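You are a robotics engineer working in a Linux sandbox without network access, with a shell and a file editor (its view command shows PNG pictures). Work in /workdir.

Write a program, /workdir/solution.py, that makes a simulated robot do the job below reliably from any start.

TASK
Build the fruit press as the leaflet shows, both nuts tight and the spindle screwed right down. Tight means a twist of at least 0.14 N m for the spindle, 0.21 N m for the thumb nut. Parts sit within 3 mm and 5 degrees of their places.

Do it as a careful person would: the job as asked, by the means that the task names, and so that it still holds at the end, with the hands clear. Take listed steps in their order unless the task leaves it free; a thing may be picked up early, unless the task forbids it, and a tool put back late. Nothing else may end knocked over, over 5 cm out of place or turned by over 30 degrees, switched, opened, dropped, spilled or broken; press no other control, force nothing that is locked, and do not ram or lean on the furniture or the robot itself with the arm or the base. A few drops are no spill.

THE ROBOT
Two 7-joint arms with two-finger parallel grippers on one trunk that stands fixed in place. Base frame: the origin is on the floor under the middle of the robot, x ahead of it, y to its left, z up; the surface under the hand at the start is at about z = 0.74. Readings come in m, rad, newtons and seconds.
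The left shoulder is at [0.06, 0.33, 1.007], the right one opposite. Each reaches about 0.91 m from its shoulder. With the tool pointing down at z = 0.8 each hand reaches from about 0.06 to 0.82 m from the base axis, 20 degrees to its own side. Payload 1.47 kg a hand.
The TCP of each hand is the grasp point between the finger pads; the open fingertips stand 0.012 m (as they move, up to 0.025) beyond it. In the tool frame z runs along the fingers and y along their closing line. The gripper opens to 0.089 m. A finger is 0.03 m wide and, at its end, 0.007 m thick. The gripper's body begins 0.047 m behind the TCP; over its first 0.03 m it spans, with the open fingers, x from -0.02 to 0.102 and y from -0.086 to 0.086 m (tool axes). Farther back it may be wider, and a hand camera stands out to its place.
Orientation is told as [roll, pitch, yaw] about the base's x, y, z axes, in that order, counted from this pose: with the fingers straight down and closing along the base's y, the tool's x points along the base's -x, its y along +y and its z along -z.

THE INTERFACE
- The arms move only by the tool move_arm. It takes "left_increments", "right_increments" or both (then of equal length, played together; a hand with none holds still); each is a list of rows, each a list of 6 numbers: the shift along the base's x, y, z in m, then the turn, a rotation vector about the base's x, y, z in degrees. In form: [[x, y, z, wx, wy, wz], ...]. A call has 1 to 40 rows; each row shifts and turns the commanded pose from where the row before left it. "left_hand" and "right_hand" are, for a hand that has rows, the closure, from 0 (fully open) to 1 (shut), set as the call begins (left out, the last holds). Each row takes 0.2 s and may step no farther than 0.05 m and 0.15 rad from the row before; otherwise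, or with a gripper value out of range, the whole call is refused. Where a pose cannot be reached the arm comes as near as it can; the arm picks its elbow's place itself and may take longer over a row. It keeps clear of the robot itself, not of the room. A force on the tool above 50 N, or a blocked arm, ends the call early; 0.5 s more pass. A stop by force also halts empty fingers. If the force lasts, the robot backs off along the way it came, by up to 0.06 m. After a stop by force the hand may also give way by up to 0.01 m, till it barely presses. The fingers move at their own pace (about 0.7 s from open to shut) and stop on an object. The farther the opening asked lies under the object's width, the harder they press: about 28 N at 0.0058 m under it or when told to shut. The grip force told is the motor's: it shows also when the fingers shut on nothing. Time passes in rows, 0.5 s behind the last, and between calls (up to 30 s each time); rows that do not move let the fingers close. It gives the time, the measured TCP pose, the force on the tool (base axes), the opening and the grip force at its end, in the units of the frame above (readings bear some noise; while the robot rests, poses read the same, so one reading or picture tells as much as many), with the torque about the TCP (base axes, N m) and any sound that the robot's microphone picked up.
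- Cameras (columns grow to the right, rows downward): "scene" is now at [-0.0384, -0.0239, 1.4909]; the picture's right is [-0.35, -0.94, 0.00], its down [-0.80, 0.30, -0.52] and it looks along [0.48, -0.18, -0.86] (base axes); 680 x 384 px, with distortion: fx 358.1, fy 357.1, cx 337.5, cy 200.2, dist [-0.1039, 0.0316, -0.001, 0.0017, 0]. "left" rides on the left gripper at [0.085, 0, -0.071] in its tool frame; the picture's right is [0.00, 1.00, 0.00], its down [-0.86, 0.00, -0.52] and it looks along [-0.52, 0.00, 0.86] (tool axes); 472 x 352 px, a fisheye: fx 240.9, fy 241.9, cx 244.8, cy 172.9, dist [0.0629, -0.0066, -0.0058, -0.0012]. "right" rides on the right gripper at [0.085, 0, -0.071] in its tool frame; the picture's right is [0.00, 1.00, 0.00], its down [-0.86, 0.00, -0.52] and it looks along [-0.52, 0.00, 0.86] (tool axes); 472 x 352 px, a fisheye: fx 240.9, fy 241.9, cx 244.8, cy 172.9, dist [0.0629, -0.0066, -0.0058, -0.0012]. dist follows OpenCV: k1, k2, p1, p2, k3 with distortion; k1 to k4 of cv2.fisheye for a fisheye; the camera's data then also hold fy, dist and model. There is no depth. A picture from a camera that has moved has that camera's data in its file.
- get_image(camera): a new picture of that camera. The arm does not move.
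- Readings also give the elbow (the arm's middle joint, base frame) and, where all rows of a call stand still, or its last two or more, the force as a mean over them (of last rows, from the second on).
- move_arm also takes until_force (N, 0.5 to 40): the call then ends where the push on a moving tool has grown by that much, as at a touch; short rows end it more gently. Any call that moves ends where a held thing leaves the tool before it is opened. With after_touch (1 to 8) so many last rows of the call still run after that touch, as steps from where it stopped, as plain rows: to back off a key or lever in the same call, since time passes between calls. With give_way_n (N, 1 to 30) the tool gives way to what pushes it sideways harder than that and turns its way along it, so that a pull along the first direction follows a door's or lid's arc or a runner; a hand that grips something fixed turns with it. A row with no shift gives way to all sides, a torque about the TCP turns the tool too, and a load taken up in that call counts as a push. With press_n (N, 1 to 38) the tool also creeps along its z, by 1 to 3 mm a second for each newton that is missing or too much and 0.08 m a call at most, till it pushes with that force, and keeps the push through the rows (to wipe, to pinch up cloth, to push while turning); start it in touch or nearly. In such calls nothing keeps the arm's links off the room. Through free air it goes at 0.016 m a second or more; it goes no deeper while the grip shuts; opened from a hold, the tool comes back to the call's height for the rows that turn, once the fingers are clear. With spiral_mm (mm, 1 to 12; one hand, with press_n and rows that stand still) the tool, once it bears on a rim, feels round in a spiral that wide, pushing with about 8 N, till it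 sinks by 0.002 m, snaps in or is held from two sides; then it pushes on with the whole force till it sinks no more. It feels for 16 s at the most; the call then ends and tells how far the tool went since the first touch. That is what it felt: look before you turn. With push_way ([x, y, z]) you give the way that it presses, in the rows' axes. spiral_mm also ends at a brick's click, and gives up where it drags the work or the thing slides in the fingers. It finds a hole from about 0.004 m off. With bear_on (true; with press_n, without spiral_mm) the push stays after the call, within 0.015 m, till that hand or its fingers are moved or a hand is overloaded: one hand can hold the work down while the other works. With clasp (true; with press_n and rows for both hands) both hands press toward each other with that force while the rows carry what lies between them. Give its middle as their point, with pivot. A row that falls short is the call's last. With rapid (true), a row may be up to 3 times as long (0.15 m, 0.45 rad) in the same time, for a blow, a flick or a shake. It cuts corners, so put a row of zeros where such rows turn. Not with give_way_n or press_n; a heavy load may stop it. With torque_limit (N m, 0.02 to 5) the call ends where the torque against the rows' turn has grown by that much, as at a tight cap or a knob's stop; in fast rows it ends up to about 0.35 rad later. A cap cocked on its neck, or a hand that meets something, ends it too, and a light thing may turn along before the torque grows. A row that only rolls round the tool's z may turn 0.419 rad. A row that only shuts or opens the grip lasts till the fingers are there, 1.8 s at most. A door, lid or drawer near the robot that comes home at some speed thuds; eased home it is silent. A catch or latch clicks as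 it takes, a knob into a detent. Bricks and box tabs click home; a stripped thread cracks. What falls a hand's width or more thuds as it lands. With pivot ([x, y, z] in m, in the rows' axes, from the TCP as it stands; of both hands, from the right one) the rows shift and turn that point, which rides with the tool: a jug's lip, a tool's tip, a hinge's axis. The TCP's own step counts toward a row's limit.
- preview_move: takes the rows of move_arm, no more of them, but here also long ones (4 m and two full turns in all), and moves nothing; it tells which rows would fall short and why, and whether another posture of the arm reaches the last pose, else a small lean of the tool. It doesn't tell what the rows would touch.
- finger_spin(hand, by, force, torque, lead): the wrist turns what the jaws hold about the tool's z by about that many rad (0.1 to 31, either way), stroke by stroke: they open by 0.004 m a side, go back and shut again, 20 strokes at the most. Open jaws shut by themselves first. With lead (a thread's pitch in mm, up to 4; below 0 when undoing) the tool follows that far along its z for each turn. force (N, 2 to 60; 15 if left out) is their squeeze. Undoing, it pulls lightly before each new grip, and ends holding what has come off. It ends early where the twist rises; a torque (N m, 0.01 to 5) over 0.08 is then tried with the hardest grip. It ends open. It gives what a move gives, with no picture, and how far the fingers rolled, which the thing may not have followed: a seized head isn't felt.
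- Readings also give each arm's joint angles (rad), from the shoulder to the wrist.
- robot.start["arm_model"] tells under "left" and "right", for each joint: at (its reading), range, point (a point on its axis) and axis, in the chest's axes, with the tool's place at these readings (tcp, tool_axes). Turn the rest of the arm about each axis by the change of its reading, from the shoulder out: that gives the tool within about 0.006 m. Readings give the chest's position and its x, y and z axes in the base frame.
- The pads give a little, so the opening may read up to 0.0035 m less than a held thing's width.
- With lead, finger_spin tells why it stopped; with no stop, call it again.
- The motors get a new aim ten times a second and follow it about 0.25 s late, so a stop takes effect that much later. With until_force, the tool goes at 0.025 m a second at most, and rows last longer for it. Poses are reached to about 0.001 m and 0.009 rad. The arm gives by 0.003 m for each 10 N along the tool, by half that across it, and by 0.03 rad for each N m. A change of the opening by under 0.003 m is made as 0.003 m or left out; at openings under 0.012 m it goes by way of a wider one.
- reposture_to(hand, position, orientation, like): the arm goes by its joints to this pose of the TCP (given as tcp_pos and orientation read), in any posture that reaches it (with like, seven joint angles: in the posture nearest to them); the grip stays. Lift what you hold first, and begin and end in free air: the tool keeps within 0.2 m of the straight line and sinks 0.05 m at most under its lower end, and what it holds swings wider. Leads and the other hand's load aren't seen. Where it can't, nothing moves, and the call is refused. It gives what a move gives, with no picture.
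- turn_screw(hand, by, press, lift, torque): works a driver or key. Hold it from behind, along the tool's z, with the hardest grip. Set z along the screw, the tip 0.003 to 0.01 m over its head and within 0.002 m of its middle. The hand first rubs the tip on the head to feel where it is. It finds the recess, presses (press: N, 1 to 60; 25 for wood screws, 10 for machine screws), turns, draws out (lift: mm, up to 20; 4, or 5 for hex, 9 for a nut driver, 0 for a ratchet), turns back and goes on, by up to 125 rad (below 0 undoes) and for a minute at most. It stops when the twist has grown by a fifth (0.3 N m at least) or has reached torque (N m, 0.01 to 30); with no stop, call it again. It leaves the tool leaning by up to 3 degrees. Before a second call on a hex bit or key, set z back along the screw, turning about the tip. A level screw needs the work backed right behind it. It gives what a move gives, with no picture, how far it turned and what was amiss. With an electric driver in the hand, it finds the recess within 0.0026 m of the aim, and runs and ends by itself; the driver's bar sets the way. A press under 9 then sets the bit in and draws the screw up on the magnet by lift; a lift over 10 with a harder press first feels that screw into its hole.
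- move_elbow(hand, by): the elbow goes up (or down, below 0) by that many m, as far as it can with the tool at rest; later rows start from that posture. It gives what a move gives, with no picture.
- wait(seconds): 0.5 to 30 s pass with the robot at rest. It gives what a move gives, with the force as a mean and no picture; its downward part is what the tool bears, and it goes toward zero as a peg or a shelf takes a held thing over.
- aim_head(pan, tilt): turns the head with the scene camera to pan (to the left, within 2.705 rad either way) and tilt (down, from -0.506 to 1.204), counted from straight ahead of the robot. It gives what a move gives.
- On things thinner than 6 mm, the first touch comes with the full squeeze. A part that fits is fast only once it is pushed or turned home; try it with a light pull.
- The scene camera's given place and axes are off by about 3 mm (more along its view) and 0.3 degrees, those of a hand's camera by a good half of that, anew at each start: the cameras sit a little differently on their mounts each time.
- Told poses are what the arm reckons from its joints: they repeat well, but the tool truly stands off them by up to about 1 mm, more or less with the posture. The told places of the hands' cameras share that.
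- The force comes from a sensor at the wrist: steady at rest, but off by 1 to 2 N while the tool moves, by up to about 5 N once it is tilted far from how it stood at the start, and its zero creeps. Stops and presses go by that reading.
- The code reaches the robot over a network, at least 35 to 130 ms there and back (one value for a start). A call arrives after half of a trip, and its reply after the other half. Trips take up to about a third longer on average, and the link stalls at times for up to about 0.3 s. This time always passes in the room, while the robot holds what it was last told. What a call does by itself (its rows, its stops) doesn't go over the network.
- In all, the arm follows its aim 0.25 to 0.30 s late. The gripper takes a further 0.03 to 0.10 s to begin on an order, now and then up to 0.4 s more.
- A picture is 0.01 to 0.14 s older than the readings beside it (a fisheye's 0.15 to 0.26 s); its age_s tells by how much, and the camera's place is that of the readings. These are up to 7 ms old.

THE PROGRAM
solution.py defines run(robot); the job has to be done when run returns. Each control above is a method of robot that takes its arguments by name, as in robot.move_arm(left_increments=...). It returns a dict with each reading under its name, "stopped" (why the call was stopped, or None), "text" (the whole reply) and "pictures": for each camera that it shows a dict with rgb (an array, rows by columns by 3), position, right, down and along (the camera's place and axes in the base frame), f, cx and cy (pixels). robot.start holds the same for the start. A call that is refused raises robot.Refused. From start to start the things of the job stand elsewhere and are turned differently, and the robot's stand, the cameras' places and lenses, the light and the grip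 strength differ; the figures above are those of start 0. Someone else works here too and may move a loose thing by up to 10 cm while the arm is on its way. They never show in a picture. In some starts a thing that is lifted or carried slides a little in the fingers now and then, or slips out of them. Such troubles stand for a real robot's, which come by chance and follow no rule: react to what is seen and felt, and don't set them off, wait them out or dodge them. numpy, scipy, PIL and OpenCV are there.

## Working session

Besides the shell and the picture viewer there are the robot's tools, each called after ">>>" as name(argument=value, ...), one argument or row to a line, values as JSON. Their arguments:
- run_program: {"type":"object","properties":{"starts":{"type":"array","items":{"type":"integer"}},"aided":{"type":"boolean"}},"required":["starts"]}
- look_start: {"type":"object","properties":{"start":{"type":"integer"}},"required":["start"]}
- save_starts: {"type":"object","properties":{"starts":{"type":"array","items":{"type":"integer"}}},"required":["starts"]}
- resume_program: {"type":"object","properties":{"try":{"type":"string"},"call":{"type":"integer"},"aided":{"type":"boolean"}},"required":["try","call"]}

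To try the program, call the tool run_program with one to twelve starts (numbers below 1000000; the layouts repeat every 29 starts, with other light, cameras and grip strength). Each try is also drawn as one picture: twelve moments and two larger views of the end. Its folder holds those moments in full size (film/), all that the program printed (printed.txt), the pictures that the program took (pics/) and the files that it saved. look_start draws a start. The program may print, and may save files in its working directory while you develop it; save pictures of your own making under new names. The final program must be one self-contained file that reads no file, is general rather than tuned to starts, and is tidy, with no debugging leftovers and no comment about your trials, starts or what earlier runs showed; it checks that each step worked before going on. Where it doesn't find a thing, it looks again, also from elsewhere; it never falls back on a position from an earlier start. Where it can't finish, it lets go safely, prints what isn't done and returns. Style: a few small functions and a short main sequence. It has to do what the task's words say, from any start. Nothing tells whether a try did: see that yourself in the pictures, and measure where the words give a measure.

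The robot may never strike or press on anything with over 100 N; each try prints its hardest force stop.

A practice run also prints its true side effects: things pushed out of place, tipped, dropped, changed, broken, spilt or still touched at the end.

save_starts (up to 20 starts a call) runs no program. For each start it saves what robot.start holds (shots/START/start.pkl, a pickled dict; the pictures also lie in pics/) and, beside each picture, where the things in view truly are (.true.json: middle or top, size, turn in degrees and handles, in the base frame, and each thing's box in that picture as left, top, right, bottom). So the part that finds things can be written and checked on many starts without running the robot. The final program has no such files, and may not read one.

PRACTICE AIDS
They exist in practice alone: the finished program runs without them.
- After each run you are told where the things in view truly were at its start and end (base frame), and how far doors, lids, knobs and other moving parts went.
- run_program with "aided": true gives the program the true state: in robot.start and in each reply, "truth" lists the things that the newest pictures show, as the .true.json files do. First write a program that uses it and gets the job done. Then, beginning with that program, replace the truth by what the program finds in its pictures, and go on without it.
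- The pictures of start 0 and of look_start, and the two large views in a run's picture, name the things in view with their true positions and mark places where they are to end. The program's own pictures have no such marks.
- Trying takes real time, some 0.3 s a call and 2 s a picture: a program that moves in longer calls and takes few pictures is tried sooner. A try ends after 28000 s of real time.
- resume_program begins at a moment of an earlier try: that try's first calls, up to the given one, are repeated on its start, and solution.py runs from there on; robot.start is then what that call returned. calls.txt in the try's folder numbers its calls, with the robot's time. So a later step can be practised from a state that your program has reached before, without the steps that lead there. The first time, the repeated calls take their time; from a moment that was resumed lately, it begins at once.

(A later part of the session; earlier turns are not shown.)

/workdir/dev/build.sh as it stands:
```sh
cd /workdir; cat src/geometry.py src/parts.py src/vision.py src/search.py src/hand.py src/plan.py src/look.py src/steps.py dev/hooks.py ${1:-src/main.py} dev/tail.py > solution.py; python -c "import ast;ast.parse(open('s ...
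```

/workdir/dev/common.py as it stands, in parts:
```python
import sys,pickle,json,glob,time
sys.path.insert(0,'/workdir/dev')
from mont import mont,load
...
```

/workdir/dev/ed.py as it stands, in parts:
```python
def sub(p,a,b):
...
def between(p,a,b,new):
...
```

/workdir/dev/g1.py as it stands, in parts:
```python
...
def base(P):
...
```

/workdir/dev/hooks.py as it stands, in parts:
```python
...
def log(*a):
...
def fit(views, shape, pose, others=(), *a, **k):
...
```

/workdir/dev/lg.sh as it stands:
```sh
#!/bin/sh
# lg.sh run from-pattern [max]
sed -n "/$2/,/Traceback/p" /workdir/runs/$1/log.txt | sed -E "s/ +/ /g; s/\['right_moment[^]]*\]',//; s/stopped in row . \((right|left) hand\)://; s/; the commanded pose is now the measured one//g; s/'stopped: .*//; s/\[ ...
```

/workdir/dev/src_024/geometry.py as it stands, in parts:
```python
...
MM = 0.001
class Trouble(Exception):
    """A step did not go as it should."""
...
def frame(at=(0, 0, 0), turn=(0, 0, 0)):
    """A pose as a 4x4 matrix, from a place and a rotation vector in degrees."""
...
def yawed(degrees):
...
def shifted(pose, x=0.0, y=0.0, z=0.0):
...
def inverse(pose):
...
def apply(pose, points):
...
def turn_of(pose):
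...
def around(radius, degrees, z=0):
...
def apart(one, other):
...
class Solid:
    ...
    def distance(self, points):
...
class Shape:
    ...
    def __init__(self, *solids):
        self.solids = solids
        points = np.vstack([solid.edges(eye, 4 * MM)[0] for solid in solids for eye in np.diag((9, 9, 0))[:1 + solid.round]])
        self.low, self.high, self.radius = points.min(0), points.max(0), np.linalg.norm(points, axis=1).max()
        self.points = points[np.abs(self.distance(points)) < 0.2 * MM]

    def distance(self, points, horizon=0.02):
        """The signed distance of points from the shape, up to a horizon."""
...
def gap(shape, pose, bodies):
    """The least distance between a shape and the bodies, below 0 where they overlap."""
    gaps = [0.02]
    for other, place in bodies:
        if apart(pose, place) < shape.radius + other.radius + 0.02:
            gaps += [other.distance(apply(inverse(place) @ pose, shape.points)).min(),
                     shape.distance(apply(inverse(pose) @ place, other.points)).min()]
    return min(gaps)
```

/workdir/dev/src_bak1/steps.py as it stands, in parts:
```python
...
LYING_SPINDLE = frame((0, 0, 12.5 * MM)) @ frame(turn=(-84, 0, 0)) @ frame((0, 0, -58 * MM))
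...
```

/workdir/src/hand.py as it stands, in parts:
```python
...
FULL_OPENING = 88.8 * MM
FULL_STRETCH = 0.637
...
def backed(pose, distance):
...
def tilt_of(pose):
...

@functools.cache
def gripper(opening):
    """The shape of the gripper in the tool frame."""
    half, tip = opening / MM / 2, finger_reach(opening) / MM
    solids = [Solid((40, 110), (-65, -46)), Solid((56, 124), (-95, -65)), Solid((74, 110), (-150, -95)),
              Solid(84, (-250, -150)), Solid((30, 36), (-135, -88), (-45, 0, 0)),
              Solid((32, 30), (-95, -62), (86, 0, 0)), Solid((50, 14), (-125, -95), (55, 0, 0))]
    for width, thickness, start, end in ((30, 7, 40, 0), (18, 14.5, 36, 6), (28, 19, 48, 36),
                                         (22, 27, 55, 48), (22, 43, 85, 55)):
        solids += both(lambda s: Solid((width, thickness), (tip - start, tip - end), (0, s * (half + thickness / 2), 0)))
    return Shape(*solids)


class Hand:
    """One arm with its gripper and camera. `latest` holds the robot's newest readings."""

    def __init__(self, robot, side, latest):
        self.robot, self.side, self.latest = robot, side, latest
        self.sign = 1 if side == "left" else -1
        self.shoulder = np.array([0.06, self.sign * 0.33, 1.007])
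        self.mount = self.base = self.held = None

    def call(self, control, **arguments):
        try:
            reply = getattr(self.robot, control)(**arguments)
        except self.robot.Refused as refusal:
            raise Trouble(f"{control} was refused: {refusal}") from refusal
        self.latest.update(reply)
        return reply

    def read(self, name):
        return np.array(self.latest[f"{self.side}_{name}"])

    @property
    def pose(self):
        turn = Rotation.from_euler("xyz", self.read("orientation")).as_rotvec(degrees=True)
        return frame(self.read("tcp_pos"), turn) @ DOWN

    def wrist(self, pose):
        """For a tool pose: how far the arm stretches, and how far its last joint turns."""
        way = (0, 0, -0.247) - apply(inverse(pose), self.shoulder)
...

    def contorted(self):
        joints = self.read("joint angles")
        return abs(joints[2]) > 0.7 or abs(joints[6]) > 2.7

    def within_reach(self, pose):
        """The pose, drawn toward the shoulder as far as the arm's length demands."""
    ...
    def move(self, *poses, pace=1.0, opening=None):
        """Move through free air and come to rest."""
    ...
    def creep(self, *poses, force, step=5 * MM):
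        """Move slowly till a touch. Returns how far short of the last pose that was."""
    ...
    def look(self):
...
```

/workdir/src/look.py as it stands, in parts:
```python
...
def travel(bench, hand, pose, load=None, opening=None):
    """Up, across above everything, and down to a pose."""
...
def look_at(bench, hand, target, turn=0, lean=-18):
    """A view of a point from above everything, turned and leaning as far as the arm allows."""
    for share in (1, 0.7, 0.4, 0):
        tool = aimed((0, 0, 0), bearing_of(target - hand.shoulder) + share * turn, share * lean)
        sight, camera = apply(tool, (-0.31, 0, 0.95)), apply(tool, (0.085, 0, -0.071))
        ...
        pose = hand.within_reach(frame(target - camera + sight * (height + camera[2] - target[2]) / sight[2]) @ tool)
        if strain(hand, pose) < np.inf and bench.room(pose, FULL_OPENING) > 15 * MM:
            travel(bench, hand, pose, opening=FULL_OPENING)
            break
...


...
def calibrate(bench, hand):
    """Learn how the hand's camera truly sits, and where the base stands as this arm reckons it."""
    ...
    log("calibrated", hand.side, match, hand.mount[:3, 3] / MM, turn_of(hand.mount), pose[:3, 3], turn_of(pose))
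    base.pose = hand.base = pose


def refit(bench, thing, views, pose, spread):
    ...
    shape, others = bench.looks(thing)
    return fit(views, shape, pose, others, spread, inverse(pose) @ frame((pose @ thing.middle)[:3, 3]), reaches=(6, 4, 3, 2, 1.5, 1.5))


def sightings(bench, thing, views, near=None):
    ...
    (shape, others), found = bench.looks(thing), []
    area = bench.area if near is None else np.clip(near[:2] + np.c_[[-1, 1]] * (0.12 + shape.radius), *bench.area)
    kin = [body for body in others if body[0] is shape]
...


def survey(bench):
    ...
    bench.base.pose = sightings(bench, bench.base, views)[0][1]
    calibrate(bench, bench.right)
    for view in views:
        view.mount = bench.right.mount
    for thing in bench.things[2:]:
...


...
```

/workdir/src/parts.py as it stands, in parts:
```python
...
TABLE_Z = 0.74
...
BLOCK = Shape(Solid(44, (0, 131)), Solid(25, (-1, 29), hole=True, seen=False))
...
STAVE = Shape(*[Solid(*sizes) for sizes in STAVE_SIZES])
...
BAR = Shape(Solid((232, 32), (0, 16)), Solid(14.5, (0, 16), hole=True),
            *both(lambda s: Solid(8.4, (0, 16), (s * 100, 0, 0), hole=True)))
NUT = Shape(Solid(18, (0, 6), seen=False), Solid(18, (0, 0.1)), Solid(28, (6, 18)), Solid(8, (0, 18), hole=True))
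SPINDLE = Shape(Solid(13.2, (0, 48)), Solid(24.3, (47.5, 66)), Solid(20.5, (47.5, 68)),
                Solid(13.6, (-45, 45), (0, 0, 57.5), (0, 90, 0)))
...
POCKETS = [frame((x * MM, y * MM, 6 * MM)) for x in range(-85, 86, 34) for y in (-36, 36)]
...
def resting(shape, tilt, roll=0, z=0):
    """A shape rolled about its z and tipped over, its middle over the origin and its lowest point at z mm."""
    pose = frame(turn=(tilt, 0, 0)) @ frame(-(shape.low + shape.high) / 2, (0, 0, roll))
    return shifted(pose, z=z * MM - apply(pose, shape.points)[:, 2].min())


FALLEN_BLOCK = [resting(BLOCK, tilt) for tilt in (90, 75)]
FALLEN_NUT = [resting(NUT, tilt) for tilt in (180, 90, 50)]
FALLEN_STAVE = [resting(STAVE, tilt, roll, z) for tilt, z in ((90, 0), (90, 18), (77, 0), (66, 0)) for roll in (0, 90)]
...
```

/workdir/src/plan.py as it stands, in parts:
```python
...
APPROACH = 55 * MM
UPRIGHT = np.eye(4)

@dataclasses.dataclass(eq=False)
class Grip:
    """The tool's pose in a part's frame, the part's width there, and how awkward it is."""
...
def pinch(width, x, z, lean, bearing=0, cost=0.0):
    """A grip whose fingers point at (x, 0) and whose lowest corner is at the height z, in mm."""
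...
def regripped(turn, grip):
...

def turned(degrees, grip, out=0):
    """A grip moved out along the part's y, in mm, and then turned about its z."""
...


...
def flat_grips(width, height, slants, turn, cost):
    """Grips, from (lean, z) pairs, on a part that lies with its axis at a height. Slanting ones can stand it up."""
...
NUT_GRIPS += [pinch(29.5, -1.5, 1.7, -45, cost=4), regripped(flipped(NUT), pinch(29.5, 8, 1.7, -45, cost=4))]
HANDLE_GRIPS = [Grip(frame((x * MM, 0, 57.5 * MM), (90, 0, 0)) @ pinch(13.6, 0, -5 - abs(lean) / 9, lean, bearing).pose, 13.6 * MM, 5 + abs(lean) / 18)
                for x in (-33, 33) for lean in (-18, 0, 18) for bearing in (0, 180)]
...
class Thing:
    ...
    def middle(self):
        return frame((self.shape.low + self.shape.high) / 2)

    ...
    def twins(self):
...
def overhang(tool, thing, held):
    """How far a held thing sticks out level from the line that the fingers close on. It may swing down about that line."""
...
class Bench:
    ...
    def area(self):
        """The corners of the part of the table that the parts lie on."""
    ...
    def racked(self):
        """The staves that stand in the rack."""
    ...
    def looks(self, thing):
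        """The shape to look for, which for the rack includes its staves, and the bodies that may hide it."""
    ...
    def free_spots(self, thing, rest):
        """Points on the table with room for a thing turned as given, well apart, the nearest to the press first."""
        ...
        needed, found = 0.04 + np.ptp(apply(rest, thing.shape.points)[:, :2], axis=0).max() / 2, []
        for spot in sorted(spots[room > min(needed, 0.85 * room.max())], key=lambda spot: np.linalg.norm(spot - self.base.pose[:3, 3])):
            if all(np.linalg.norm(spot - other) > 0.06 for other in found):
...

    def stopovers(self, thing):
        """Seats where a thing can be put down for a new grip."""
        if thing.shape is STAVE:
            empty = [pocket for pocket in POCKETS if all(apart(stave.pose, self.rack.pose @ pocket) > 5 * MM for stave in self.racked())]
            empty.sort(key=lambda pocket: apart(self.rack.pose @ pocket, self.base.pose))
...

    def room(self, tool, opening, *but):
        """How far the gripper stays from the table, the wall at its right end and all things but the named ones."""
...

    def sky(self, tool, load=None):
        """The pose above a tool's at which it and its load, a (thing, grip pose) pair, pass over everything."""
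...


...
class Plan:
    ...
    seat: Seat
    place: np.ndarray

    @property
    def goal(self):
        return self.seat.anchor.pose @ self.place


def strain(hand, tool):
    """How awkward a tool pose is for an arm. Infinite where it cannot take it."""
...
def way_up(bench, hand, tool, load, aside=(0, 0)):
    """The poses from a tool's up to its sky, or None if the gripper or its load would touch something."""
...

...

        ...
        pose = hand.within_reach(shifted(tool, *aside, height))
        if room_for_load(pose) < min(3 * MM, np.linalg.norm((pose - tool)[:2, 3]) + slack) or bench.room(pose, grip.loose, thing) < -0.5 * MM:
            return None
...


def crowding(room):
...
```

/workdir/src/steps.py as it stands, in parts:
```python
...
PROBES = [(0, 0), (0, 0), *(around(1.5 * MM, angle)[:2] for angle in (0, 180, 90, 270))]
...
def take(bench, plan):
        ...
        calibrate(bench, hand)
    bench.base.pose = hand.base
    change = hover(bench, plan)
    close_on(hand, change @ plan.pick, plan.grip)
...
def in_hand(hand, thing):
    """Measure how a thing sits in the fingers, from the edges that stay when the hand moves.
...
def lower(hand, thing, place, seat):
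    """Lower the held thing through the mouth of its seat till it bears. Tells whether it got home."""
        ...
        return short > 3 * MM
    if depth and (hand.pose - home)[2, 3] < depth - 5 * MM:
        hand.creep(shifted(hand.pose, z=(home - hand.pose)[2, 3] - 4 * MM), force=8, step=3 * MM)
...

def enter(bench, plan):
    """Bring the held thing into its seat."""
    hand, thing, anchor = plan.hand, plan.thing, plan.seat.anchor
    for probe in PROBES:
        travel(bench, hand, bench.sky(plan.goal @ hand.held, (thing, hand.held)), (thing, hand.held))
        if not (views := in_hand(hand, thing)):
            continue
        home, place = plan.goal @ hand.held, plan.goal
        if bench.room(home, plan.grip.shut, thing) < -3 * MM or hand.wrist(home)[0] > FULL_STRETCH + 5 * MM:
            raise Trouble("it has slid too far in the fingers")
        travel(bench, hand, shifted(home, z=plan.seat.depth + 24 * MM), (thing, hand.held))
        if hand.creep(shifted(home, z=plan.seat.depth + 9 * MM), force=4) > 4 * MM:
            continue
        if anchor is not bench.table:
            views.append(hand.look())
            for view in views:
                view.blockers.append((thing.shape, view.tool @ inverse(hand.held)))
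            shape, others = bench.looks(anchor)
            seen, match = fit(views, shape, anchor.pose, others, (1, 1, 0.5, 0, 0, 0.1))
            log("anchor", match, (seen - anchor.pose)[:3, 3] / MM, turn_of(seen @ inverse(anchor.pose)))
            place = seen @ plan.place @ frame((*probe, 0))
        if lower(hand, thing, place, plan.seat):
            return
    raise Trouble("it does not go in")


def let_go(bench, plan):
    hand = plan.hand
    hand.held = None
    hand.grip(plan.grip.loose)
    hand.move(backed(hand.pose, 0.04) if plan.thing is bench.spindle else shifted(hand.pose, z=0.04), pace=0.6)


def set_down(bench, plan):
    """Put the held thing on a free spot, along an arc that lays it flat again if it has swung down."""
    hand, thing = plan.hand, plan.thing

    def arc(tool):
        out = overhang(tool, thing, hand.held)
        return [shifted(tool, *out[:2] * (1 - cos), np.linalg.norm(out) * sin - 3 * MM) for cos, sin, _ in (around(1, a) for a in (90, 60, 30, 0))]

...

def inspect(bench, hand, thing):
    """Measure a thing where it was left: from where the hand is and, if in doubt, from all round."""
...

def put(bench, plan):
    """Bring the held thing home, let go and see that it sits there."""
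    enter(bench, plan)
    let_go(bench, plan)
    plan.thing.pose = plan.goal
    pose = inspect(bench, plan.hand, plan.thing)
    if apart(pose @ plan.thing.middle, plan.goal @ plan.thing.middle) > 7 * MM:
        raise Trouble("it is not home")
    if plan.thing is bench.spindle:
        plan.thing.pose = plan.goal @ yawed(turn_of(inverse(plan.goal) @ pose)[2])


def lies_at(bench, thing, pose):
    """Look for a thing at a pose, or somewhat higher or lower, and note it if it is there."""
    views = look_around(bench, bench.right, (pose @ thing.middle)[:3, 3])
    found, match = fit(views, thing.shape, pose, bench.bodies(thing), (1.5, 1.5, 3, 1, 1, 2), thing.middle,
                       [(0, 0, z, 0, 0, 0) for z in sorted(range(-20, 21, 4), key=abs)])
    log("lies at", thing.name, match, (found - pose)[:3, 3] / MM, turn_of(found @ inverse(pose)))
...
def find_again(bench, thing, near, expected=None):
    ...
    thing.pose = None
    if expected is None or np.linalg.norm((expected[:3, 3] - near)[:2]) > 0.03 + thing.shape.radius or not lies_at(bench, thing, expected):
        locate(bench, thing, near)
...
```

```bash
cd /workdir; cat > dev/T.sh <<'EOF'
#!/bin/sh
sed -n "$2p" /workdir/runs/$1/trace.txt | sed -E 's/\[\("(left|right) joints.*//; s/; the commanded.*//; s/move_arm //; s/_increments//; s/, .rapid.: False//' | grep -v get_image | cut -c1-${3:-300}
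EOF
sh dev/T.sh 024_start14 112,118; sh dev/lg.sh 026_start22 "^ *264 .*PLAN" 34 120 | grep -v -E "gripped|anchor"
```

```text
112 196.1 {'right': 19, 'rapid': True, 'right_hand': 0.5945945945945946} -> [0.7531, -0.1697, 0.908] O[0.002, 0.26, 2.358] F[-0.6, -0.1, 0.2] M[0.03, -0.08, 0.02] w0.0359 q[0.384, 0.853, -0.162, 1.012, -0.115, 1.161, 1.107]  
114 197.4 {'right': 2} -> [0.7603, -0.1757, 0.882] O[0.0, 0.262, 2.36] F[-0.3, -0.4, 0.4] M[0.07, -0.05, 0.02] w0.0359 q[0.372, 0.892, -0.162, 1.021, -0.113, 1.108, 1.103]  
115 198.4 {'right': 2} -> [0.7608, -0.1744, 0.8823] O[-0.002, 0.262, 2.368] F[-0.5, -0.2, 0.4] M[0.04, -0.07, 0.02] w0.0359 q[0.372, 0.892, -0.161, 1.019, -0.113, 1.107, 1.096]  
116 199.4 {'right': 2} -> [0.7596, -0.1748, 0.8822] O[-0.001, 0.262, 2.358] F[-0.5, -0.3, 0.4] M[0.06, -0.06, 0.02] w0.0359 q[0.374, 0.888, -0.162, 1.026, -0.113, 1.107, 1.107]  
117 200.4 {'right': 2} -> [0.7599, -0.1757, 0.8822] O[-0.001, 0.262, 2.358] F[-0.5, -0.2, 0.5] M[0.05, -0.05, 0.01] w0.0359 q[0.372, 0.888, -0.162, 1.026, -0.113, 1.105, 1.105]  
118 201.8 {'right': 6, 'until_force': 4} -> [0.7619, -0.1769, 0.8744] O[0.0, 0.262, 2.368] F[-0.8, 0.1, 0.2] M[0.0, -0.11, 0.0] w0.0359 q[0.367, 0.901, -0.161, 1.026, -0.113, 1.091, 1.094] stopped in row 4 (right hand): the force on the tool changed by as much as was asked
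 264 420s PLAN stave rack [-85. 36. 6.] l x-4 z87 lean0 c0.7 tw-86/-70 st0.60
 280 449s calibrated left 0.69 [0.92 -1.01 -0.03] [-0.25 -0.01 0.12] [566.6 -218. 740.4] [0. 0. 0.21]
 282 455s hover rack 0.69 [-0.55 0.66 0.] [0. 0. -0.55]
 295 470s in hand stave 0.73 foot [-0.49 0.81 -0.05] [0.33 -0.16 -0.51] TRUE [1.88 -0.11 0.47] tilt 0/0.3
 303 483s mouth [-0.35 -0.45 -7.33] [0.38 0.13 -0.09] [-0.8 -0.1 3.]
 305 485s touch [0.05 -0.25 4.97] [-0.3 -0.5 0.3] 11.90
 308 487s sits stave 0.50 [1.32 1.4 -2.46] [0.06 -0.48 0.73]
 308 487s PLAN stave base [27.5 -47.63 34.] r x0 z99 lean0 c1.7 tw48/23 st0.58
 314 502s hover rack 0.56 [0.58 1.48 0.] [0. 0. 0.61]
stave:  the held thing left the tool
 323 514s found stave 1.09+0.76 [557.78 34.47 750.74] t90 0.99+0.74 [556.96 34.56 757.76] t78
 329 545s found stave 1.00+0.69 [557.25 35.35 757.01] t76 0.98+0.68 [556.98 35.41 756.99] t77
 329 545s PLAN stave rack [-85. 36. 6.] l x-4 z87 lean0 c0.7 tw-83/-70 st0.60
 335 586s hover rack 0.67 [0.04 1.07 0.] [0. 0. -0.82]
 346 600s in hand stave 0.78 foot [-0.76 0.32 -0.94] [-0.09 -0.16 0.15] TRUE [2.58 -0.16 0.77] tilt 1/0.1
 351 608s mouth [0.06 -0.1 -8.92] [-0.18 -0.06 -0.09] [-0.3 -1. 0.2]
 353 610s touch [0.56 -0.1 -1.22] [-0.9 -0.4 2.7] 11.90
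 356 613s sits stave 0.69 [2.26 0.96 -0.61] [-0.06 -0.13 -0.2]
 356 613s PLAN stave base [27.5 -47.63 34.] r x3 z98 lean-15 c2.5 tw51/26 st0.54
 362 625s hover rack 0.54 [1.78 -1.67 0.] [0. 0. 0.58]
 373 639s in hand stave 0.73 foot [1.75 1.7 -3.47] [0.35 -0.49 -0.77] TRUE [-1.24 -0.09 3.49] tilt 1/0.5
 380 649s mouth [-0.21 -0.07 -8.46] [-0.03 -0.35 0.13] [0. 0.1 0.1]
 382 652s touch [0.09 -0.07 -1.46] [-0.6 -0.1 2.3] 11.90
 385 654s sits stave 0.71 [-0.37 -0.6 0.69] [-0.35 0.13 1.21]
 385 654s PLAN stave base [-27.5 47.63 34.] l x-4 z99 lean0 c1.7 tw-86/77 st0.53
 391 667s hover rack 0.65 [-0.58 1.62 0.] [0. 0. -0.32]
stave: there is no way to grip it
Stopped at the step 'staves': there is no way to grip it. Not done: staves, black hoop, red hoop, crossbar, first thumb nut, second thumb nut, spindle
```

```bash
cd /workdir; cp -r src dev/src_026; cat > /tmp/e4.py <<'EOF'
import sys; sys.path.insert(0,'/workdir/dev')
from ed import *
sub('hand.py','''    def contorted(self):''','''    def forearm(self, pose):
        """For a tool pose: points along the forearm from the wrist on, with the elbow up."""
        stretch, twist = self.wrist(pose)
        wrist = apply(pose, around(-0.076, twist, -0.247))
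        elbow = (wrist + self.shoulder) / 2 + (0, 0, np.sqrt(max(0, 0.325 ** 2 - stretch ** 2 / 4)))
        return np.linspace(wrist, elbow, 8)[:5]

    def contorted(self):''')
between('plan.py','    def room(self','    def sky(','''    def room(self, hand, tool, opening, *but):
        """How far gripper and forearm stay from the table, the wall at its right end and all things but the named ones."""
        shape, bodies, forearm = gripper(opening), self.bodies(*but), hand.forearm(tool)
        _, right, low = apply(tool, shape.points).min(0)
        arm = min(other.distance(apply(inverse(pose), forearm), 0.08).min() for other, pose in bodies) - 0.055 if bodies else np.inf
        return min(gap(shape, tool, bodies), arm, 8 * (low - TABLE_Z), right - self.area[0, 1] + 0.06)

''')
sub('plan.py','bench.room(pose, grip.loose, thing)','bench.room(hand, pose, grip.loose, thing)')
sub('look.py','bench.room(pose, FULL_OPENING)','bench.room(hand, pose, FULL_OPENING)')
sub('plan.py','''@dataclasses.dataclass
class Seat:''','''@dataclasses.dataclass(eq=False)
class Seat:''')
sub('plan.py','''    place: np.ndarray

    @property''','''    place: np.ndarray
    cost: float

    @property''')
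sub('plan.py','''        if thing.shape is STAVE:
            empty =''','''        if thing.shape is STAVE and abs(thing.pose[2, 2]) > 0.95:
            empty =''')
between('plan.py','@functools.cache\ndef picking',None,'''@functools.cache
def starts(hand, thing, grip):
    """The twins of a thing at which an arm can take it by a grip, as (strain, twin) pairs."""
    pairs = [(strain(hand, thing.pose @ twin @ grip.pose), number) for number, twin in enumerate(thing.twins)]
    return [pair for pair in pairs if pair[0] < np.inf]


@functools.cache
def ends(hand, thing, grip, seat):
    """The places and twins in a seat at which an arm can hold a thing by a grip, with the strain."""
    found = []
    for place, twin in itertools.product(range(len(seat.places)), range(len(thing.twins))):
        tool = seat.anchor.pose @ seat.places[place] @ thing.twins[twin] @ grip.pose
        if (cost := strain(hand, tool)) < np.inf and hand.wrist(shifted(tool, z=seat.depth + 5 * MM))[0] < FULL_STRETCH + 0.5 * MM:
            found.append((cost, (place, twin)))
    return found


@functools.cache
def picking(bench, hand, thing, grip, twin):
    """How crowded a grip on a thing is, the tool's pose for it and the way up from there."""
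    tool = thing.pose @ thing.twins[twin] @ grip.pose
    room = bench.room(hand, tool, grip.shut - 3 * MM, thing)
    for back in (0, 0.02, APPROACH):
        room = min(room, bench.room(hand, backed(tool, back), grip.wide, thing)) if crowding(room) < np.inf else room
    asides = [(0, 0)] + [around(size, angle)[:2] for size in (0.025, 0.05) for angle in range(0, 360, 45)]
    if crowding(room) < np.inf and gap(gripper(grip.wide), tool, [(thing.shape, thing.pose)]) > 0.5 * MM:
        for aside in asides if thing.shape is BAR or tilt_of(thing.pose) < 170 else asides[:1]:
            if lift := way_up(bench, hand, tool, (thing, grip), aside):
                return crowding(room), tool, lift
    return np.inf, None, None


@functools.cache
def placing(bench, hand, thing, grip, seat, end):
    """How crowded it is to hold a thing in a seat."""
    tool = seat.anchor.pose @ seat.places[end[0]] @ thing.twins[end[1]] @ grip.pose
    cost = crowding(min(bench.room(hand, tool, opening, thing) for opening in (grip.shut, grip.loose)))
    return cost if cost < np.inf and way_up(bench, hand, tool, (thing, grip)) else np.inf


def choose(bench, things, seat, kind):
    """The easiest way to bring one of the things, which are like `kind`, straight into a seat, or None."""
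    options, best = [], None
    for thing, hand, grip in itertools.product(things, bench.hands, kind.grips):
        cost = grip.cost + 0.8 * (hand is not bench.busy) + 0.6 * sum(bench.mishaps.count(choice) for choice in (hand, grip))
        cost -= 6 * np.linalg.norm(thing.pose[:3, 3] - bench.right.shoulder) * (len(things) > 1)
        options += [(cost + first + last, hand, grip, thing, twin, end)
                    for first, twin in starts(hand, thing, grip) for last, end in ends(hand, kind, grip, seat)]
    for cost, hand, grip, thing, twin, end in sorted(options, key=lambda option: option[0]):
        least = best.cost if best else np.inf
        if cost < least and (cost := cost + placing(bench, hand, kind, grip, seat, end)) < least:
            extra, tool, lift = picking(bench, hand, thing, grip, twin)
            if cost + extra < least:
                best = Plan(hand, thing, grip, tool, lift, seat, seat.places[end[0]] @ kind.twins[end[1]], cost + extra)
    return best


def next_leg(bench, things, seat):
    """The first leg of a way into a seat, with as few stopovers for a new grip as can be, two at most."""
    for cached in (starts, ends, picking, placing):
        cached.cache_clear()
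    if not things:
        raise Trouble("it is lost")
    kind, onward = things[0], {seat: 0}
    if plan := choose(bench, things, seat, kind):
        return plan
    stops = {stop: dataclasses.replace(kind, pose=stop.anchor.pose @ stop.places[0]) for stop in bench.stopovers(kind)}
    for _ in range(2):
        goals, onward, plans = sorted(onward.items(), key=lambda goal: goal[1]), {}, []
        for stop, moved in stops.items():
            costs = (later + leg.cost for goal, later in goals if (leg := choose(bench, [moved], goal, kind)))
            if len(plans) < 6 and (cost := next(costs, None)) is not None:
                onward[stop] = cost
                plans += filter(None, [choose(bench, things, stop, kind)])
        if plans:
            return min(plans, key=lambda plan: plan.cost + onward[plan.seat])
    raise Trouble("there is no way to grip it")
''')
between('plan.py','HANDLE_GRIPS = ','@dataclasses.dataclass(eq=False)\nclass Thing','''HANDLE_GRIPS = [regripped(frame((x * MM, 0, 57.5 * MM), (90, 0, 0)), pinch(13.6, 0, -5 - abs(lean) / 9, lean, bearing, 8))
                for x in (-33, 33) for lean in (-18, 0, 18) for bearing in (0, 180)]
SHAFT_GRIPS = [grip for roll in (83, 90, 97) for grip in flat_grips(13.5, 9.4, ((55, 8), (64, 11), (84, 5), (84, 17)), roll, 1)]
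SPINDLE_GRIPS = [pinch(24, 0, 47, 0), *SHAFT_GRIPS, *map(overturned, SHAFT_GRIPS), *HANDLE_GRIPS]


''')
sub('plan.py','''def turned(degrees''','''def overturned(grip):
    """The same grip with the camera on the other side."""
    return Grip(grip.pose @ yawed(180), grip.width, grip.cost + 1.5)


def turned(degrees''')
# settle
sub('look.py','''    return fit(views, shape, pose, others, spread, inverse(pose) @ frame((pose @ thing.middle)[:3, 3]), reaches=(6, 4, 3, 2, 1.5, 1.5))
''','''    pose, match = fit(views, shape, pose, others, spread, inverse(pose) @ frame((pose @ thing.middle)[:3, 3]), reaches=(6, 4, 3, 2, 1.5, 1.5))
    sunk = max(TABLE_Z - apply(pose, shape.points)[:, 2].min(), min(-gap(shape, pose, others), 2.5 * MM), 0) if spread[2] else 0
    return shifted(pose, z=sunk), match
''')
sub('look.py','    base.pose = hand.base = pose\n','    hand.base = pose\n')
sub('look.py','''    calibrate(bench, bench.right)
''','''    calibrate(bench, bench.right)
    bench.base.pose = bench.right.base
''')
sub('steps.py','    bench.base.pose = hand.base\n','')
between('steps.py','def enter(bench, plan):','def inspect(','''def enter(bench, plan):
    """Bring the held thing into its seat."""
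    hand, thing, anchor = plan.hand, plan.thing, plan.seat.anchor
    stand = hand.base if anchor is bench.base else anchor.pose
    for probe in PROBES:
        travel(bench, hand, bench.sky(plan.goal @ hand.held, (thing, hand.held)), (thing, hand.held))
        if not (views := in_hand(hand, thing)):
            continue
        home = stand @ plan.place @ hand.held
        if bench.room(hand, plan.goal @ hand.held, plan.grip.shut, thing) < -3 * MM or hand.wrist(home)[0] > FULL_STRETCH + 5 * MM:
            raise Trouble("it has slid too far in the fingers")
        above = hand.within_reach(shifted(home, z=plan.seat.depth + 9 * MM))
        travel(bench, hand, shifted(above, z=15 * MM), (thing, hand.held))
        if hand.creep(above, force=4) > 4 * MM:
            continue
        views.append(hand.look())
        for view in views:
            view.blockers.append((thing.shape, view.tool @ inverse(hand.held)))
        shape, others = bench.looks(anchor)
        seen, match = fit(views, shape, stand, others, (1, 1, 0.5, 0, 0, 0.1))
        log("anchor", match, (seen - stand)[:3, 3] / MM, turn_of(seen @ inverse(stand)))
        if lower(hand, thing, seen @ plan.place @ frame((*probe, 0)), plan.seat):
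            return
    raise Trouble("it does not go in")


def arc(tool, thing, held):
    """A way down to just above a pose, which lays the held thing level again if it has swung down."""
    out = overhang(tool, thing, held)
    return [shifted(tool, *out[:2] * (1 - cos), np.linalg.norm(out) * sin + 15 * MM) for cos, sin, _ in (around(1, a) for a in (90, 60, 30, 0))]


def set_down(bench, hand, thing, tool):
    """Lower the held thing onto the table."""
    path = arc(tool, thing, hand.held)
    travel(bench, hand, bench.sky(path[0], (thing, hand.held)), (thing, hand.held))
    if hand.creep(*path, force=6) < 4 * MM:
        hand.creep(shifted(tool, z=-4 * MM), force=3, step=1.5 * MM)
    log("set down", (hand.pose - tool)[:3, 3] / MM, hand.read("contact_force"))


def let_go(bench, plan):
    hand = plan.hand
    hand.held = None
    hand.grip(plan.grip.loose)
    hand.move(backed(hand.pose, 0.04) if plan.thing is bench.spindle else shifted(hand.pose, z=0.04), pace=0.6)


def put_aside(bench, plan):
    """Leave the held thing on a free spot."""
    hand, thing = plan.hand, plan.thing

    def cost(tool):
        rooms = [gap(thing.shape, pose @ inverse(hand.held), bench.bodies()) for pose in arc(tool, thing, hand.held)]
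        return strain(hand, tool) + crowding(min(bench.room(hand, tool, plan.grip.loose), *rooms))

    tools = [stop.places[0] @ twin @ hand.held for stop in bench.table_stops(thing) for twin in thing.twins]
    set_down(bench, hand, thing, min(sorted(tools, key=functools.partial(strain, hand))[:60], key=cost))
    let_go(bench, plan)


''')
sub('steps.py','                set_down(bench, plan)\n','                put_aside(bench, plan)\n')
between('steps.py','def put(bench, plan):','def lies_at(','''def put(bench, plan):
    """Bring the held thing home, let go and see that it sits there."""
    hand, thing = plan.hand, plan.thing
    if plan.seat.anchor is bench.table:
        set_down(bench, hand, thing, plan.goal @ hand.held)
    else:
        enter(bench, plan)
    let_go(bench, plan)
    thing.pose = plan.goal
    pose = inspect(bench, hand, thing)
    if apart(pose @ thing.middle, plan.goal @ thing.middle) > 7 * MM:
        raise Trouble("it is not home")
    if plan.seat.threaded:
        thing.pose = plan.goal @ yawed(turn_of(inverse(plan.goal) @ pose)[2])


''')
sub('steps.py','    if depth and (hand.pose - home)[2, 3] < depth - 5 * MM:','    if (hand.pose - home)[2, 3] < depth - 5 * MM:')
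between('plan.py','    def stopovers(self, thing):','    def room(','''    def table_stops(self, thing):
        """Seats on the table for a thing, in the ways it can rest."""
        rests = {STAVE: [UPRIGHT, *FALLEN_STAVE[:2]], BLOCK: [UPRIGHT, FALLEN_BLOCK[0]], SPINDLE: [LYING_SPINDLE[0], UPRIGHT],
                 NUT: [UPRIGHT, shifted(FALLEN_NUT[1], z=8 * MM)]}.get(thing.shape, [UPRIGHT])
        for rest in rests:
            turn = thing.period if rest is UPRIGHT or thing.shape is STAVE else 360
            for spot, yaw in itertools.product(self.free_spots(thing, rest), range(0, turn, 45)):
                yield Seat(self.table, [frame(spot, (0, 0, yaw)) @ rest], 0)

    def stopovers(self, thing):
        """Seats where a thing can be put down for a new grip."""
        if thing.shape is STAVE and abs(thing.pose[2, 2]) > 0.95:
            empty = [pocket for pocket in POCKETS if all(apart(stave.pose, self.rack.pose @ pocket) > 5 * MM for stave in self.racked())]
            empty.sort(key=lambda pocket: apart(self.rack.pose @ pocket, self.base.pose))
            yield from (Seat(self.rack, [pocket], 11 * MM) for pocket in empty[:6])
        yield from self.table_stops(thing)

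''')
sub('plan.py','key=lambda spot: np.linalg.norm(spot - self.base.pose[:3, 3])','key=lambda spot: np.linalg.norm(spot - apply(self.base.pose, (0.04, 0, 0)))')
EOF
python /tmp/e4.py; sh dev/build.sh; export OMP_NUM_THREADS=1; cd /tmp; (timeout 570 python /workdir/dev/off.py spindle 019_start0 023_start1 023_start2 026_start3 026_start4 023_start5 023_start6 026_start7 026_start8 024_start9 024_start10 024_start11 024_start12 024_start13 024_start14  > /tmp/p1 2>&1 &) ; timeout 570 python /workdir/dev/off.py spindle 024_start15 024_start16 024_start17 024_start18 024_start19 024_start20 026_start21 026_start22 026_start23 026_start24 026_start25 026_start26 026_start27 026_start28 > /tmp/p2 2>&1; sleep 20; cat /tmp/p1 /tmp/p2 | sed -E 's/ +/ /g' | cut -c1-230 | paste -sd' ' | sed -E 's/ (0[0-9][0-9]_start)/\n\1/g'
```

```text
Still running in the background as job /tmp/bash_jobs.1000/c88d1c96be7d (pid 5625).
```

```bash
cat /tmp/bash_jobs.1000/c88d1c96be7d/stdout; nproc
```

```text
2
```

```bash
cd /tmp; export OMP_NUM_THREADS=1; (timeout 300 python -u /workdir/dev/off.py spindle 024_start14 026_start26 > /tmp/p1 2>&1 &);  timeout 300 python -u -m cProfile -s cumtime /workdir/dev/off.py all 019_start0 | head -50 | cut -c1-170; cut -c1-200 /tmp/p1
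```

```text
019_start0
   plate  r x0 z17 lean0 c0.0 tw5/-0 st0.34 w24 6.8s
   block  r x0 z100 lean0 c0.0 tw-2/-0 st0.41 w44 0.2s
   stave 0 r x0 z99 lean0 c1.7 tw61/63 st0.60 w12 6.6s
   stave 30 r x4 z99 lean0 c1.7 tw50/89 st0.60 w12 5.2s
   stave 90 r x0 z87 lean0 c2.0 tw-42/53 st0.62 w22 2.2s
   stave 270 r x0 z87 lean0 c2.0 tw-26/67 st0.58 w22 1.9s
   stave 60 r x0 z99 lean0 c1.7 tw59/-64 st0.61 w12 2.2s
   stave 330 r x-4 z99 lean0 c1.7 tw56/36 st0.63 w12 4.7s
   stave 300 r x0 z99 lean0 c1.7 tw53/7 st0.57 w12 2.3s
   stave 120 l x-4 z99 lean0 c1.7 tw-67/82 st0.42 w12 3.8s
   stave 150 l x4 z99 lean0 c1.7 tw-63/-65 st0.44 w12 3.5s
   stave 180 l x4 z99 lean0 c1.7 tw-46/-33 st0.46 w12 5.0s
   stave 210 l x4 z99 lean0 c1.7 tw-49/-2 st0.44 w12 3.5s
   stave 240 l x0 z99 lean0 c1.7 tw-52/27 st0.42 w12 3.2s
   black hoop  l x82 z2 lean10 c0.3 tw-29/44 st0.36 w14 0.8s
   red hoop  r x-49 z9 lean0 c0.0 tw-21/22 st0.36 w18 3.1s
   crossbar  r x0 z3 lean15 c0.1 tw50/58 st0.24 w32 0.2s
   thumb nut  r x0 z4 lean0 c0.0 tw2/-2 st0.27 w30 0.2s
   thumb nut  r x0 z4 lean0 c0.0 tw6/4 st0.23 w30 0.2s
   spindle  r x0 z11 lean-64 c3.0 tw-12/-86 st0.21 w14 3.4s
         40449435 function calls (40416248 primitive calls) in 59.460 seconds

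   Ordered by: cumulative time

   ncalls  tottime  percall  cumtime  percall filename:lineno(function)
    382/1    0.005    0.000   59.460   59.460 {built-in method builtins.exec}
        1    0.000    0.000   59.460   59.460 off.py:1(<module>)
        1    0.000    0.000   58.952   58.952 off.py:19(whole)
       20    0.000    0.000   58.950    2.947 off.py:20(one)
       20    0.000    0.000   58.948    2.947 off.py:10(sim)
       20    0.002    0.000   58.945    2.947 solution.py:887(next_leg)
       20    0.085    0.004   58.939    2.947 solution.py:870(choose)
     2109    0.031    0.000   49.789    0.024 solution.py:862(placing)
     9323    0.155    0.000   47.046    0.005 solution.py:765(room)
    14629    1.339    0.000   46.406    0.003 solution.py:144(gap)
   642166   10.480    0.000   35.844    0.000 solution.py:116(distance)
50201/37547    0.098    0.000   29.519    0.001 {built-in method builtins.min}
      526    0.086    0.000   28.176    0.054 solution.py:809(way_up)
     6327    0.022    0.000   26.132    0.004 solution.py:866(<genexpr>)
   961707   12.519    0.000   16.182    0.000 solution.py:77(distance)
  3312302   10.571    0.000   10.571    0.000 {method 'reduce' of 'numpy.ufunc' objects}
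     5214    0.027    0.000    7.880    0.002 solution.py:813(room_for_load)
   642166    0.399    0.000    7.795    0.000 fromnumeric.py:2589(all)
   722665    0.460    0.000    7.459    0.000 solution.py:36(inverse)
   642166    0.642    0.000    7.396    0.000 fromnumeric.py:89(_wrapreduction_any_all)
   722665    3.085    0.000    6.915    0.000 _linalg.py:557(inv)
      140    0.007    0.000    6.665    0.048 solution.py:847(picking)
   223752    0.296    0.000    6.111    0.000 solution.py:769(<genexpr>)
   825073    5.954    0.000    6.104    0.000 solution.py:40(apply)
024_start14
   stave 0 l x0 z87 lean0 c0.7 tw-71/-11 st0.62 w12 ->table [0.52 0.03] 13.4s || r x0 z87 lean0 c2.0 tw7/-14 st0.51 w22 1.0s
   stave 60 r x-0 z80 lean-35 c5.6 tw-46/-69 st0.61 w22 ->table [ 0.52 -0.3 ] 4.0s || r x0 z99 lean0 c1.7 tw41/-49 st0.39 w12 1.1s
   stave 330 l x4 z87 lean0 c0.7 tw112/-58 st0.63 w12 ->rack [0.68 0.04] 8.0s || r x-5 z92 lean-15 c1.6 tw71/52 st0.63 w12 1.3s
   stave 300 l x-1 z86 lean-15 c0.9 tw-70/10 st0.62 w12 ->table [ 0.52 -0.3 ] 4.3s || r x0 z99 lean0 c1.7 tw-49/20 st0.39 w12 0.7s
   stave 240 l x-0 z80 lean-35 c5.6 tw40/13 st0.54 w22 ->table [ 0.52 -0.3 ] 3.9s || r x0 z99 lean0 c1.7 tw41/-41 st0.39 w12 1.4s
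   spindle  r x0 z47 lean0 c0.0 tw-66/5 st0.39 w24 0.1s
026_start26
```

```bash
cd /workdir; cut -c1-200 /tmp/p1 | tail -3; cat > /tmp/e5.py <<'EOF'
import sys; sys.path.insert(0,'/workdir/dev')
from ed import *
sub('geometry.py','''        self.low, self.high, self.radius = points.min(0), points.max(0), np.linalg.norm(points, axis=1).max()
''','''        self.low, self.high = points.min(0), points.max(0)
        self.middle = (self.low + self.high) / 2
        self.radius = np.linalg.norm(points - self.middle, axis=1).max()
''')
between('geometry.py','    gaps = [0.02]\n',None,'''    gaps, places = [0.02], inverse(pose) @ np.reshape([place for _, place in bodies], (-1, 4, 4))
    middles = np.reshape([apply(place, other.middle) for (other, _), place in zip(bodies, places)], (-1, 3))
    for (other, _), place, distance in zip(bodies, places, shape.distance(middles, 0.4)):
        if distance < other.radius + min(gaps):
            gaps += [other.distance(apply(inverse(place), shape.points), min(gaps) * (min(gaps) > 0)).min(),
                     shape.distance(apply(place, other.points), min(gaps) * (min(gaps) > 0)).min()]
    return min(gaps)
''')
sub('geometry.py','''    gaps, places = [0.02], inverse''','''    least, places = 0.02, inverse''')
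between('geometry.py','        if distance < other.radius + min(gaps):',None,'''        if distance < other.radius + least:
            horizon = max(least, 0)
            least = min(least, other.distance(apply(inverse(place), shape.points), horizon).min(),
                        shape.distance(apply(place, other.points), horizon).min())
    return least
''')
sub('plan.py','return frame((self.shape.low + self.shape.high) / 2)','return frame(self.shape.middle)')
sub('parts.py','frame(-(shape.low + shape.high) / 2, (0, 0, roll))','frame(-shape.middle, (0, 0, roll))')
sub('look.py','(0.12 + shape.radius)','(0.12 + 1.7 * shape.radius)')
sub('steps.py','0.03 + thing.shape.radius','0.06 + thing.shape.radius')
sub('plan.py','''        arm = min(other.distance(apply(inverse(pose), forearm), 0.08).min() for other, pose in bodies) - 0.055 if bodies else np.inf
        return min(gap(shape, tool, bodies), arm, 8 * (low - TABLE_Z), right - self.area[0, 1] + 0.06)
''','''        arm = [other.distance(apply(inverse(pose), forearm), 0.08).min() - 0.055
               for other, pose in bodies if pose[2, 3] + other.middle[2] + other.radius > forearm[:, 2].min() - 0.08]
        return min(gap(shape, tool, bodies), *arm, 8 * (low - TABLE_Z), right - self.area[0, 1] + 0.06)
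''')
EOF
python /tmp/e5.py; sh dev/build.sh; export OMP_NUM_THREADS=1; cd /tmp; (timeout 900 python -u /workdir/dev/off.py spindle 019_start0 023_start1 023_start2 026_start3 026_start4 023_start5 023_start6 026_start7 026_start8 024_start9 024_start10 024_start11 024_start12 024_start13 024_start14  > /tmp/p1 2>&1 &) ; timeout 540 python -u /workdir/dev/off.py spindle 024_start15 024_start16 024_start17 024_start18 024_start19 024_start20 026_start21 026_start22 026_start23 026_start24 026_start25 026_start26 026_start27 026_start28 > /tmp/p2 2>&1; cat /tmp/p1 /tmp/p2 | sed -E 's/ +/ /g' | cut -c1-230 | paste -sd' ' | sed -E 's/ (0[0-9][0-9]_start)/\n\1/g; s/ c[0-9.]+//g'
```

```text
   stave 240 l x-0 z80 lean-35 c5.6 tw40/13 st0.54 w22 ->table [ 0.52 -0.3 ] 3.9s || r x0 z99 lean0 c1.7 tw41/-41 st0.39 w12 1.4s
   spindle  r x0 z47 lean0 c0.0 tw-66/5 st0.39 w24 0.1s
026_start26
019_start0  spindle r x0 z11 lean-64 tw-12/-86 st0.21 w14 1.8s
023_start1  spindle r x-33 z58 lean0 tw4/-79 st0.17 w14 ->table [ 0.41 -0.37] 9.2s || r x0 z8 lean-55 tw6/74 st0.43 w14 1.3s
023_start2  spindle r x0 z5 lean-84 tw4/-61 st0.23 w14 ->table [ 0.58 -0.18] 14.0s || r x0 z8 lean-55 tw-51/70 st0.55 w14 2.3s
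026_start3  stave 300 r x-1 z86 lean-15 tw33/38 st0.60 w12 ->rack [0.55 0.08] 2.8s || r x0 z99 lean0 tw35/17 st0.58 w12 0.7s  stave 240 l x4 z87 lean0 tw-83/-75 st0.55 w12 ->rack [0.55 0.05] 2.9s || r x0 z99 lean0 tw37/-44 st0.55 w12 1.2s  spindle r x0 z47 lean0 tw76/1 st0.24 w24 0.0s
026_start4  spindle r x0 z47 lean0 tw44/-10 st0.25 w24 0.0s
023_start5  spindle r x-33 z58 lean0 tw-4/-45 st0.23 w14 ->table [ 0.55 -0.33] 9.3s || r x0 z8 lean-55 tw39/69 st0.54 w14 0.9s
023_start6  spindle r x-33 z57 lean-0 tw-57/42 st0.23 w14 ->table [ 0.52 -0.33] 7.9s || r x0 z8 lean-55 tw-37/84 st0.51 w14 1.0s
026_start7  spindle r x-0 z8 lean-55 tw8/77 st0.42 w14 0.8s
026_start8  stave 240 l x0 z87 lean0 tw-80/-69 st0.60 w12 ->rack [ 0.57 -0.03] 2.2s || r x0 z99 lean0 tw45/-45 st0.53 w12 1.0s  spindle r x-0 z8 lean-55 tw-108/42 st0.32 w14 0.9s
024_start9  spindle r x1 z17 lean-84 tw-46/-20 st0.21 w14 ->table [ 0.51 -0.22] 10.7s || r x0 z8 lean-55 tw-11/68 st0.54 w14 0.8s
024_start10  spindle r x-0 z8 lean-55 tw-108/63 st0.16 w14 0.6s
024_start11  spindle r x-0 z11 lean-64 tw99/-73 st0.24 w14 5.7s
024_start12  spindle r x33 z58 lean0 tw-46/-76 st0.30 w14 ->table [ 0.48 -0.35] 8.4s || r x0 z8 lean-55 tw2/73 st0.51 w14 0.9s
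024_start13  spindle r x-0 z8 lean-55 tw-49/-59 st0.33 w14 0.9s
024_start14  stave 0 l x0 z87 lean0 tw-71/-11 st0.62 w12 ->table [0.52 0.03] 7.9s || r x0 z87 lean0 tw7/-14 st0.51 w22 0.6s  stave 60 r x-0 z80 lean-35 tw-46/-69 st0.61 w22 ->table [ 0.52 -0.3 ] 2.9s || r x0 z99 lean0 tw41/-49 st0.39 w12 0.7s  stave 330 l x4 z87 lean0 tw112/-58 st0.63 w12 ->rack [0.68 0.04] 4.7s || r x-5 z92 lean-15 tw71/52 st0.63 w12 0.7s  stave 300 l x-1 z86 lean-15 tw-70/10 st0.62 w12 ->table [ 0.52 -0.3 ] 2.8s || r x0 z99 lean0 tw-49/20 st0.39 w12 0.4s  stave 240 l x-0 z80 lean-35 tw40/13 st0.54 w22 ->table [ 0.52 -0.3 ] 2.1s || r x0 z99 lean0 tw41/-41 st0.39 w12 0.7s  spindle r x0 z47 lean0 tw-66/5 st0.39 w24 0.0s
024_start15  spindle r x0 z11 lean-64 tw-125/79 st0.14 w14 1.7s
024_start16  spindle r x-33 z58 lean0 tw-138/-37 st0.34 w14 ->table [ 0.57 -0.41] 25.2s || r x0 z8 lean-55 tw46/70 st0.55 w14 1.3s
024_start17  stave 0 l x0 z87 lean0 tw-54/-15 st0.62 w12 ->table [0.62 0.01] 11.4s || r x0 z87 lean0 tw14/-15 st0.58 w22 1.0s  stave 60 l x-1 z86 lean-15 tw-56/51 st0.60 w12 ->table [ 0.47 -0.09] 7.4s || r x0 z99 lean0 tw-30/-49 st0.41 w12 1.2s  stave 330 l x-4 z87 lean0 tw-48/-15 st0.58 w12 ->table [0.62 0.01] 10.4s || r x-4 z99 lean0 tw-76/48 st0.58 w12 1.7s  stave 300 l x-4 z87 lean0 tw-46/47 st0.60 w12 ->table [ 0.47 -0.09] 7.5s || r x0 z99 lean0 tw-30/19 st0.41 w12 0.8s  stave 210 l x-1 z86 lean-15 tw-52/-48 st0.64 w12 ->rack [0.69 0.03] 2.7s || l x3 z98 lean-15 tw-47/-15 st0.58 w12 0.6s  stave 240 r x-0 z80 lean-35 tw-9/59 st0.57 w22 ->table [ 0.72 -0.32] 4.9s || r x0 z99 lean0 tw-46/-42 st0.59 w12 1.6s  spindle r x0 z47 lean0 tw5/4 st0.38 w24 0.2s
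024_start18  stave 240 l x4 z87 lean0 tw-76/-67 st0.55 w12 ->rack [0.56 0.05] 3.7s || r x0 z99 lean0 tw45/-44 st0.56 w12 1.9s  spindle r x0 z11 lean-64 tw54/61 st0.30 w14 2.2s
024_start19  spindle r x0 z8 lean-55 tw-35/70 st0.31 w14 0.9s
024_start20  spindle r x0 z47 lean0 tw47/10 st0.17 w24 0.0s
026_start21  spindle r x-0 z8 lean-55 tw49/77 st0.28 w14 0.8s
026_start22  stave 300 l x-4 z87 lean0 tw-87/-70 st0.60 w12 ->rack [0.61 0.02] 2.2s || r x0 z99 lean0 tw48/23 st0.58 w12 0.5s  stave 240 l x-4 z87 lean0 tw-81/-70 st0.61 w12 ->rack [0.61 0.02] 2.3s || r x0 z99 lean0 tw48/-37 st0.58 w12 0.8s  spindle r x33 z58 lean0 tw1/-33 st0.52 w14 ->table [ 0.65 -0.43] 6.9s || r x-0 z11 lean-64 tw49/13 st0.60 w14 1.3s
026_start23  spindle r x0 z47 lean0 tw-47/2 st0.16 w24 0.0s
026_start24  spindle r x-0 z8 lean-55 tw-25/-60 st0.42 w14 0.9s
026_start25  spindle r x0 z47 lean0 tw-70/-4 st0.17 w24 0.0s
026_start26  spindle NONE 53s
026_start27  spindle r x0 z47 lean0 tw-48/-9 st0.21 w24 0.0s
026_start28  spindle r x-33 z58 lean0 tw38/-42 st0.23 w14 ->table [ 0.53 -0.36] 8.9s || r x0 z8 lean-55 tw41/-78 st0.51 w14 0.8s
```

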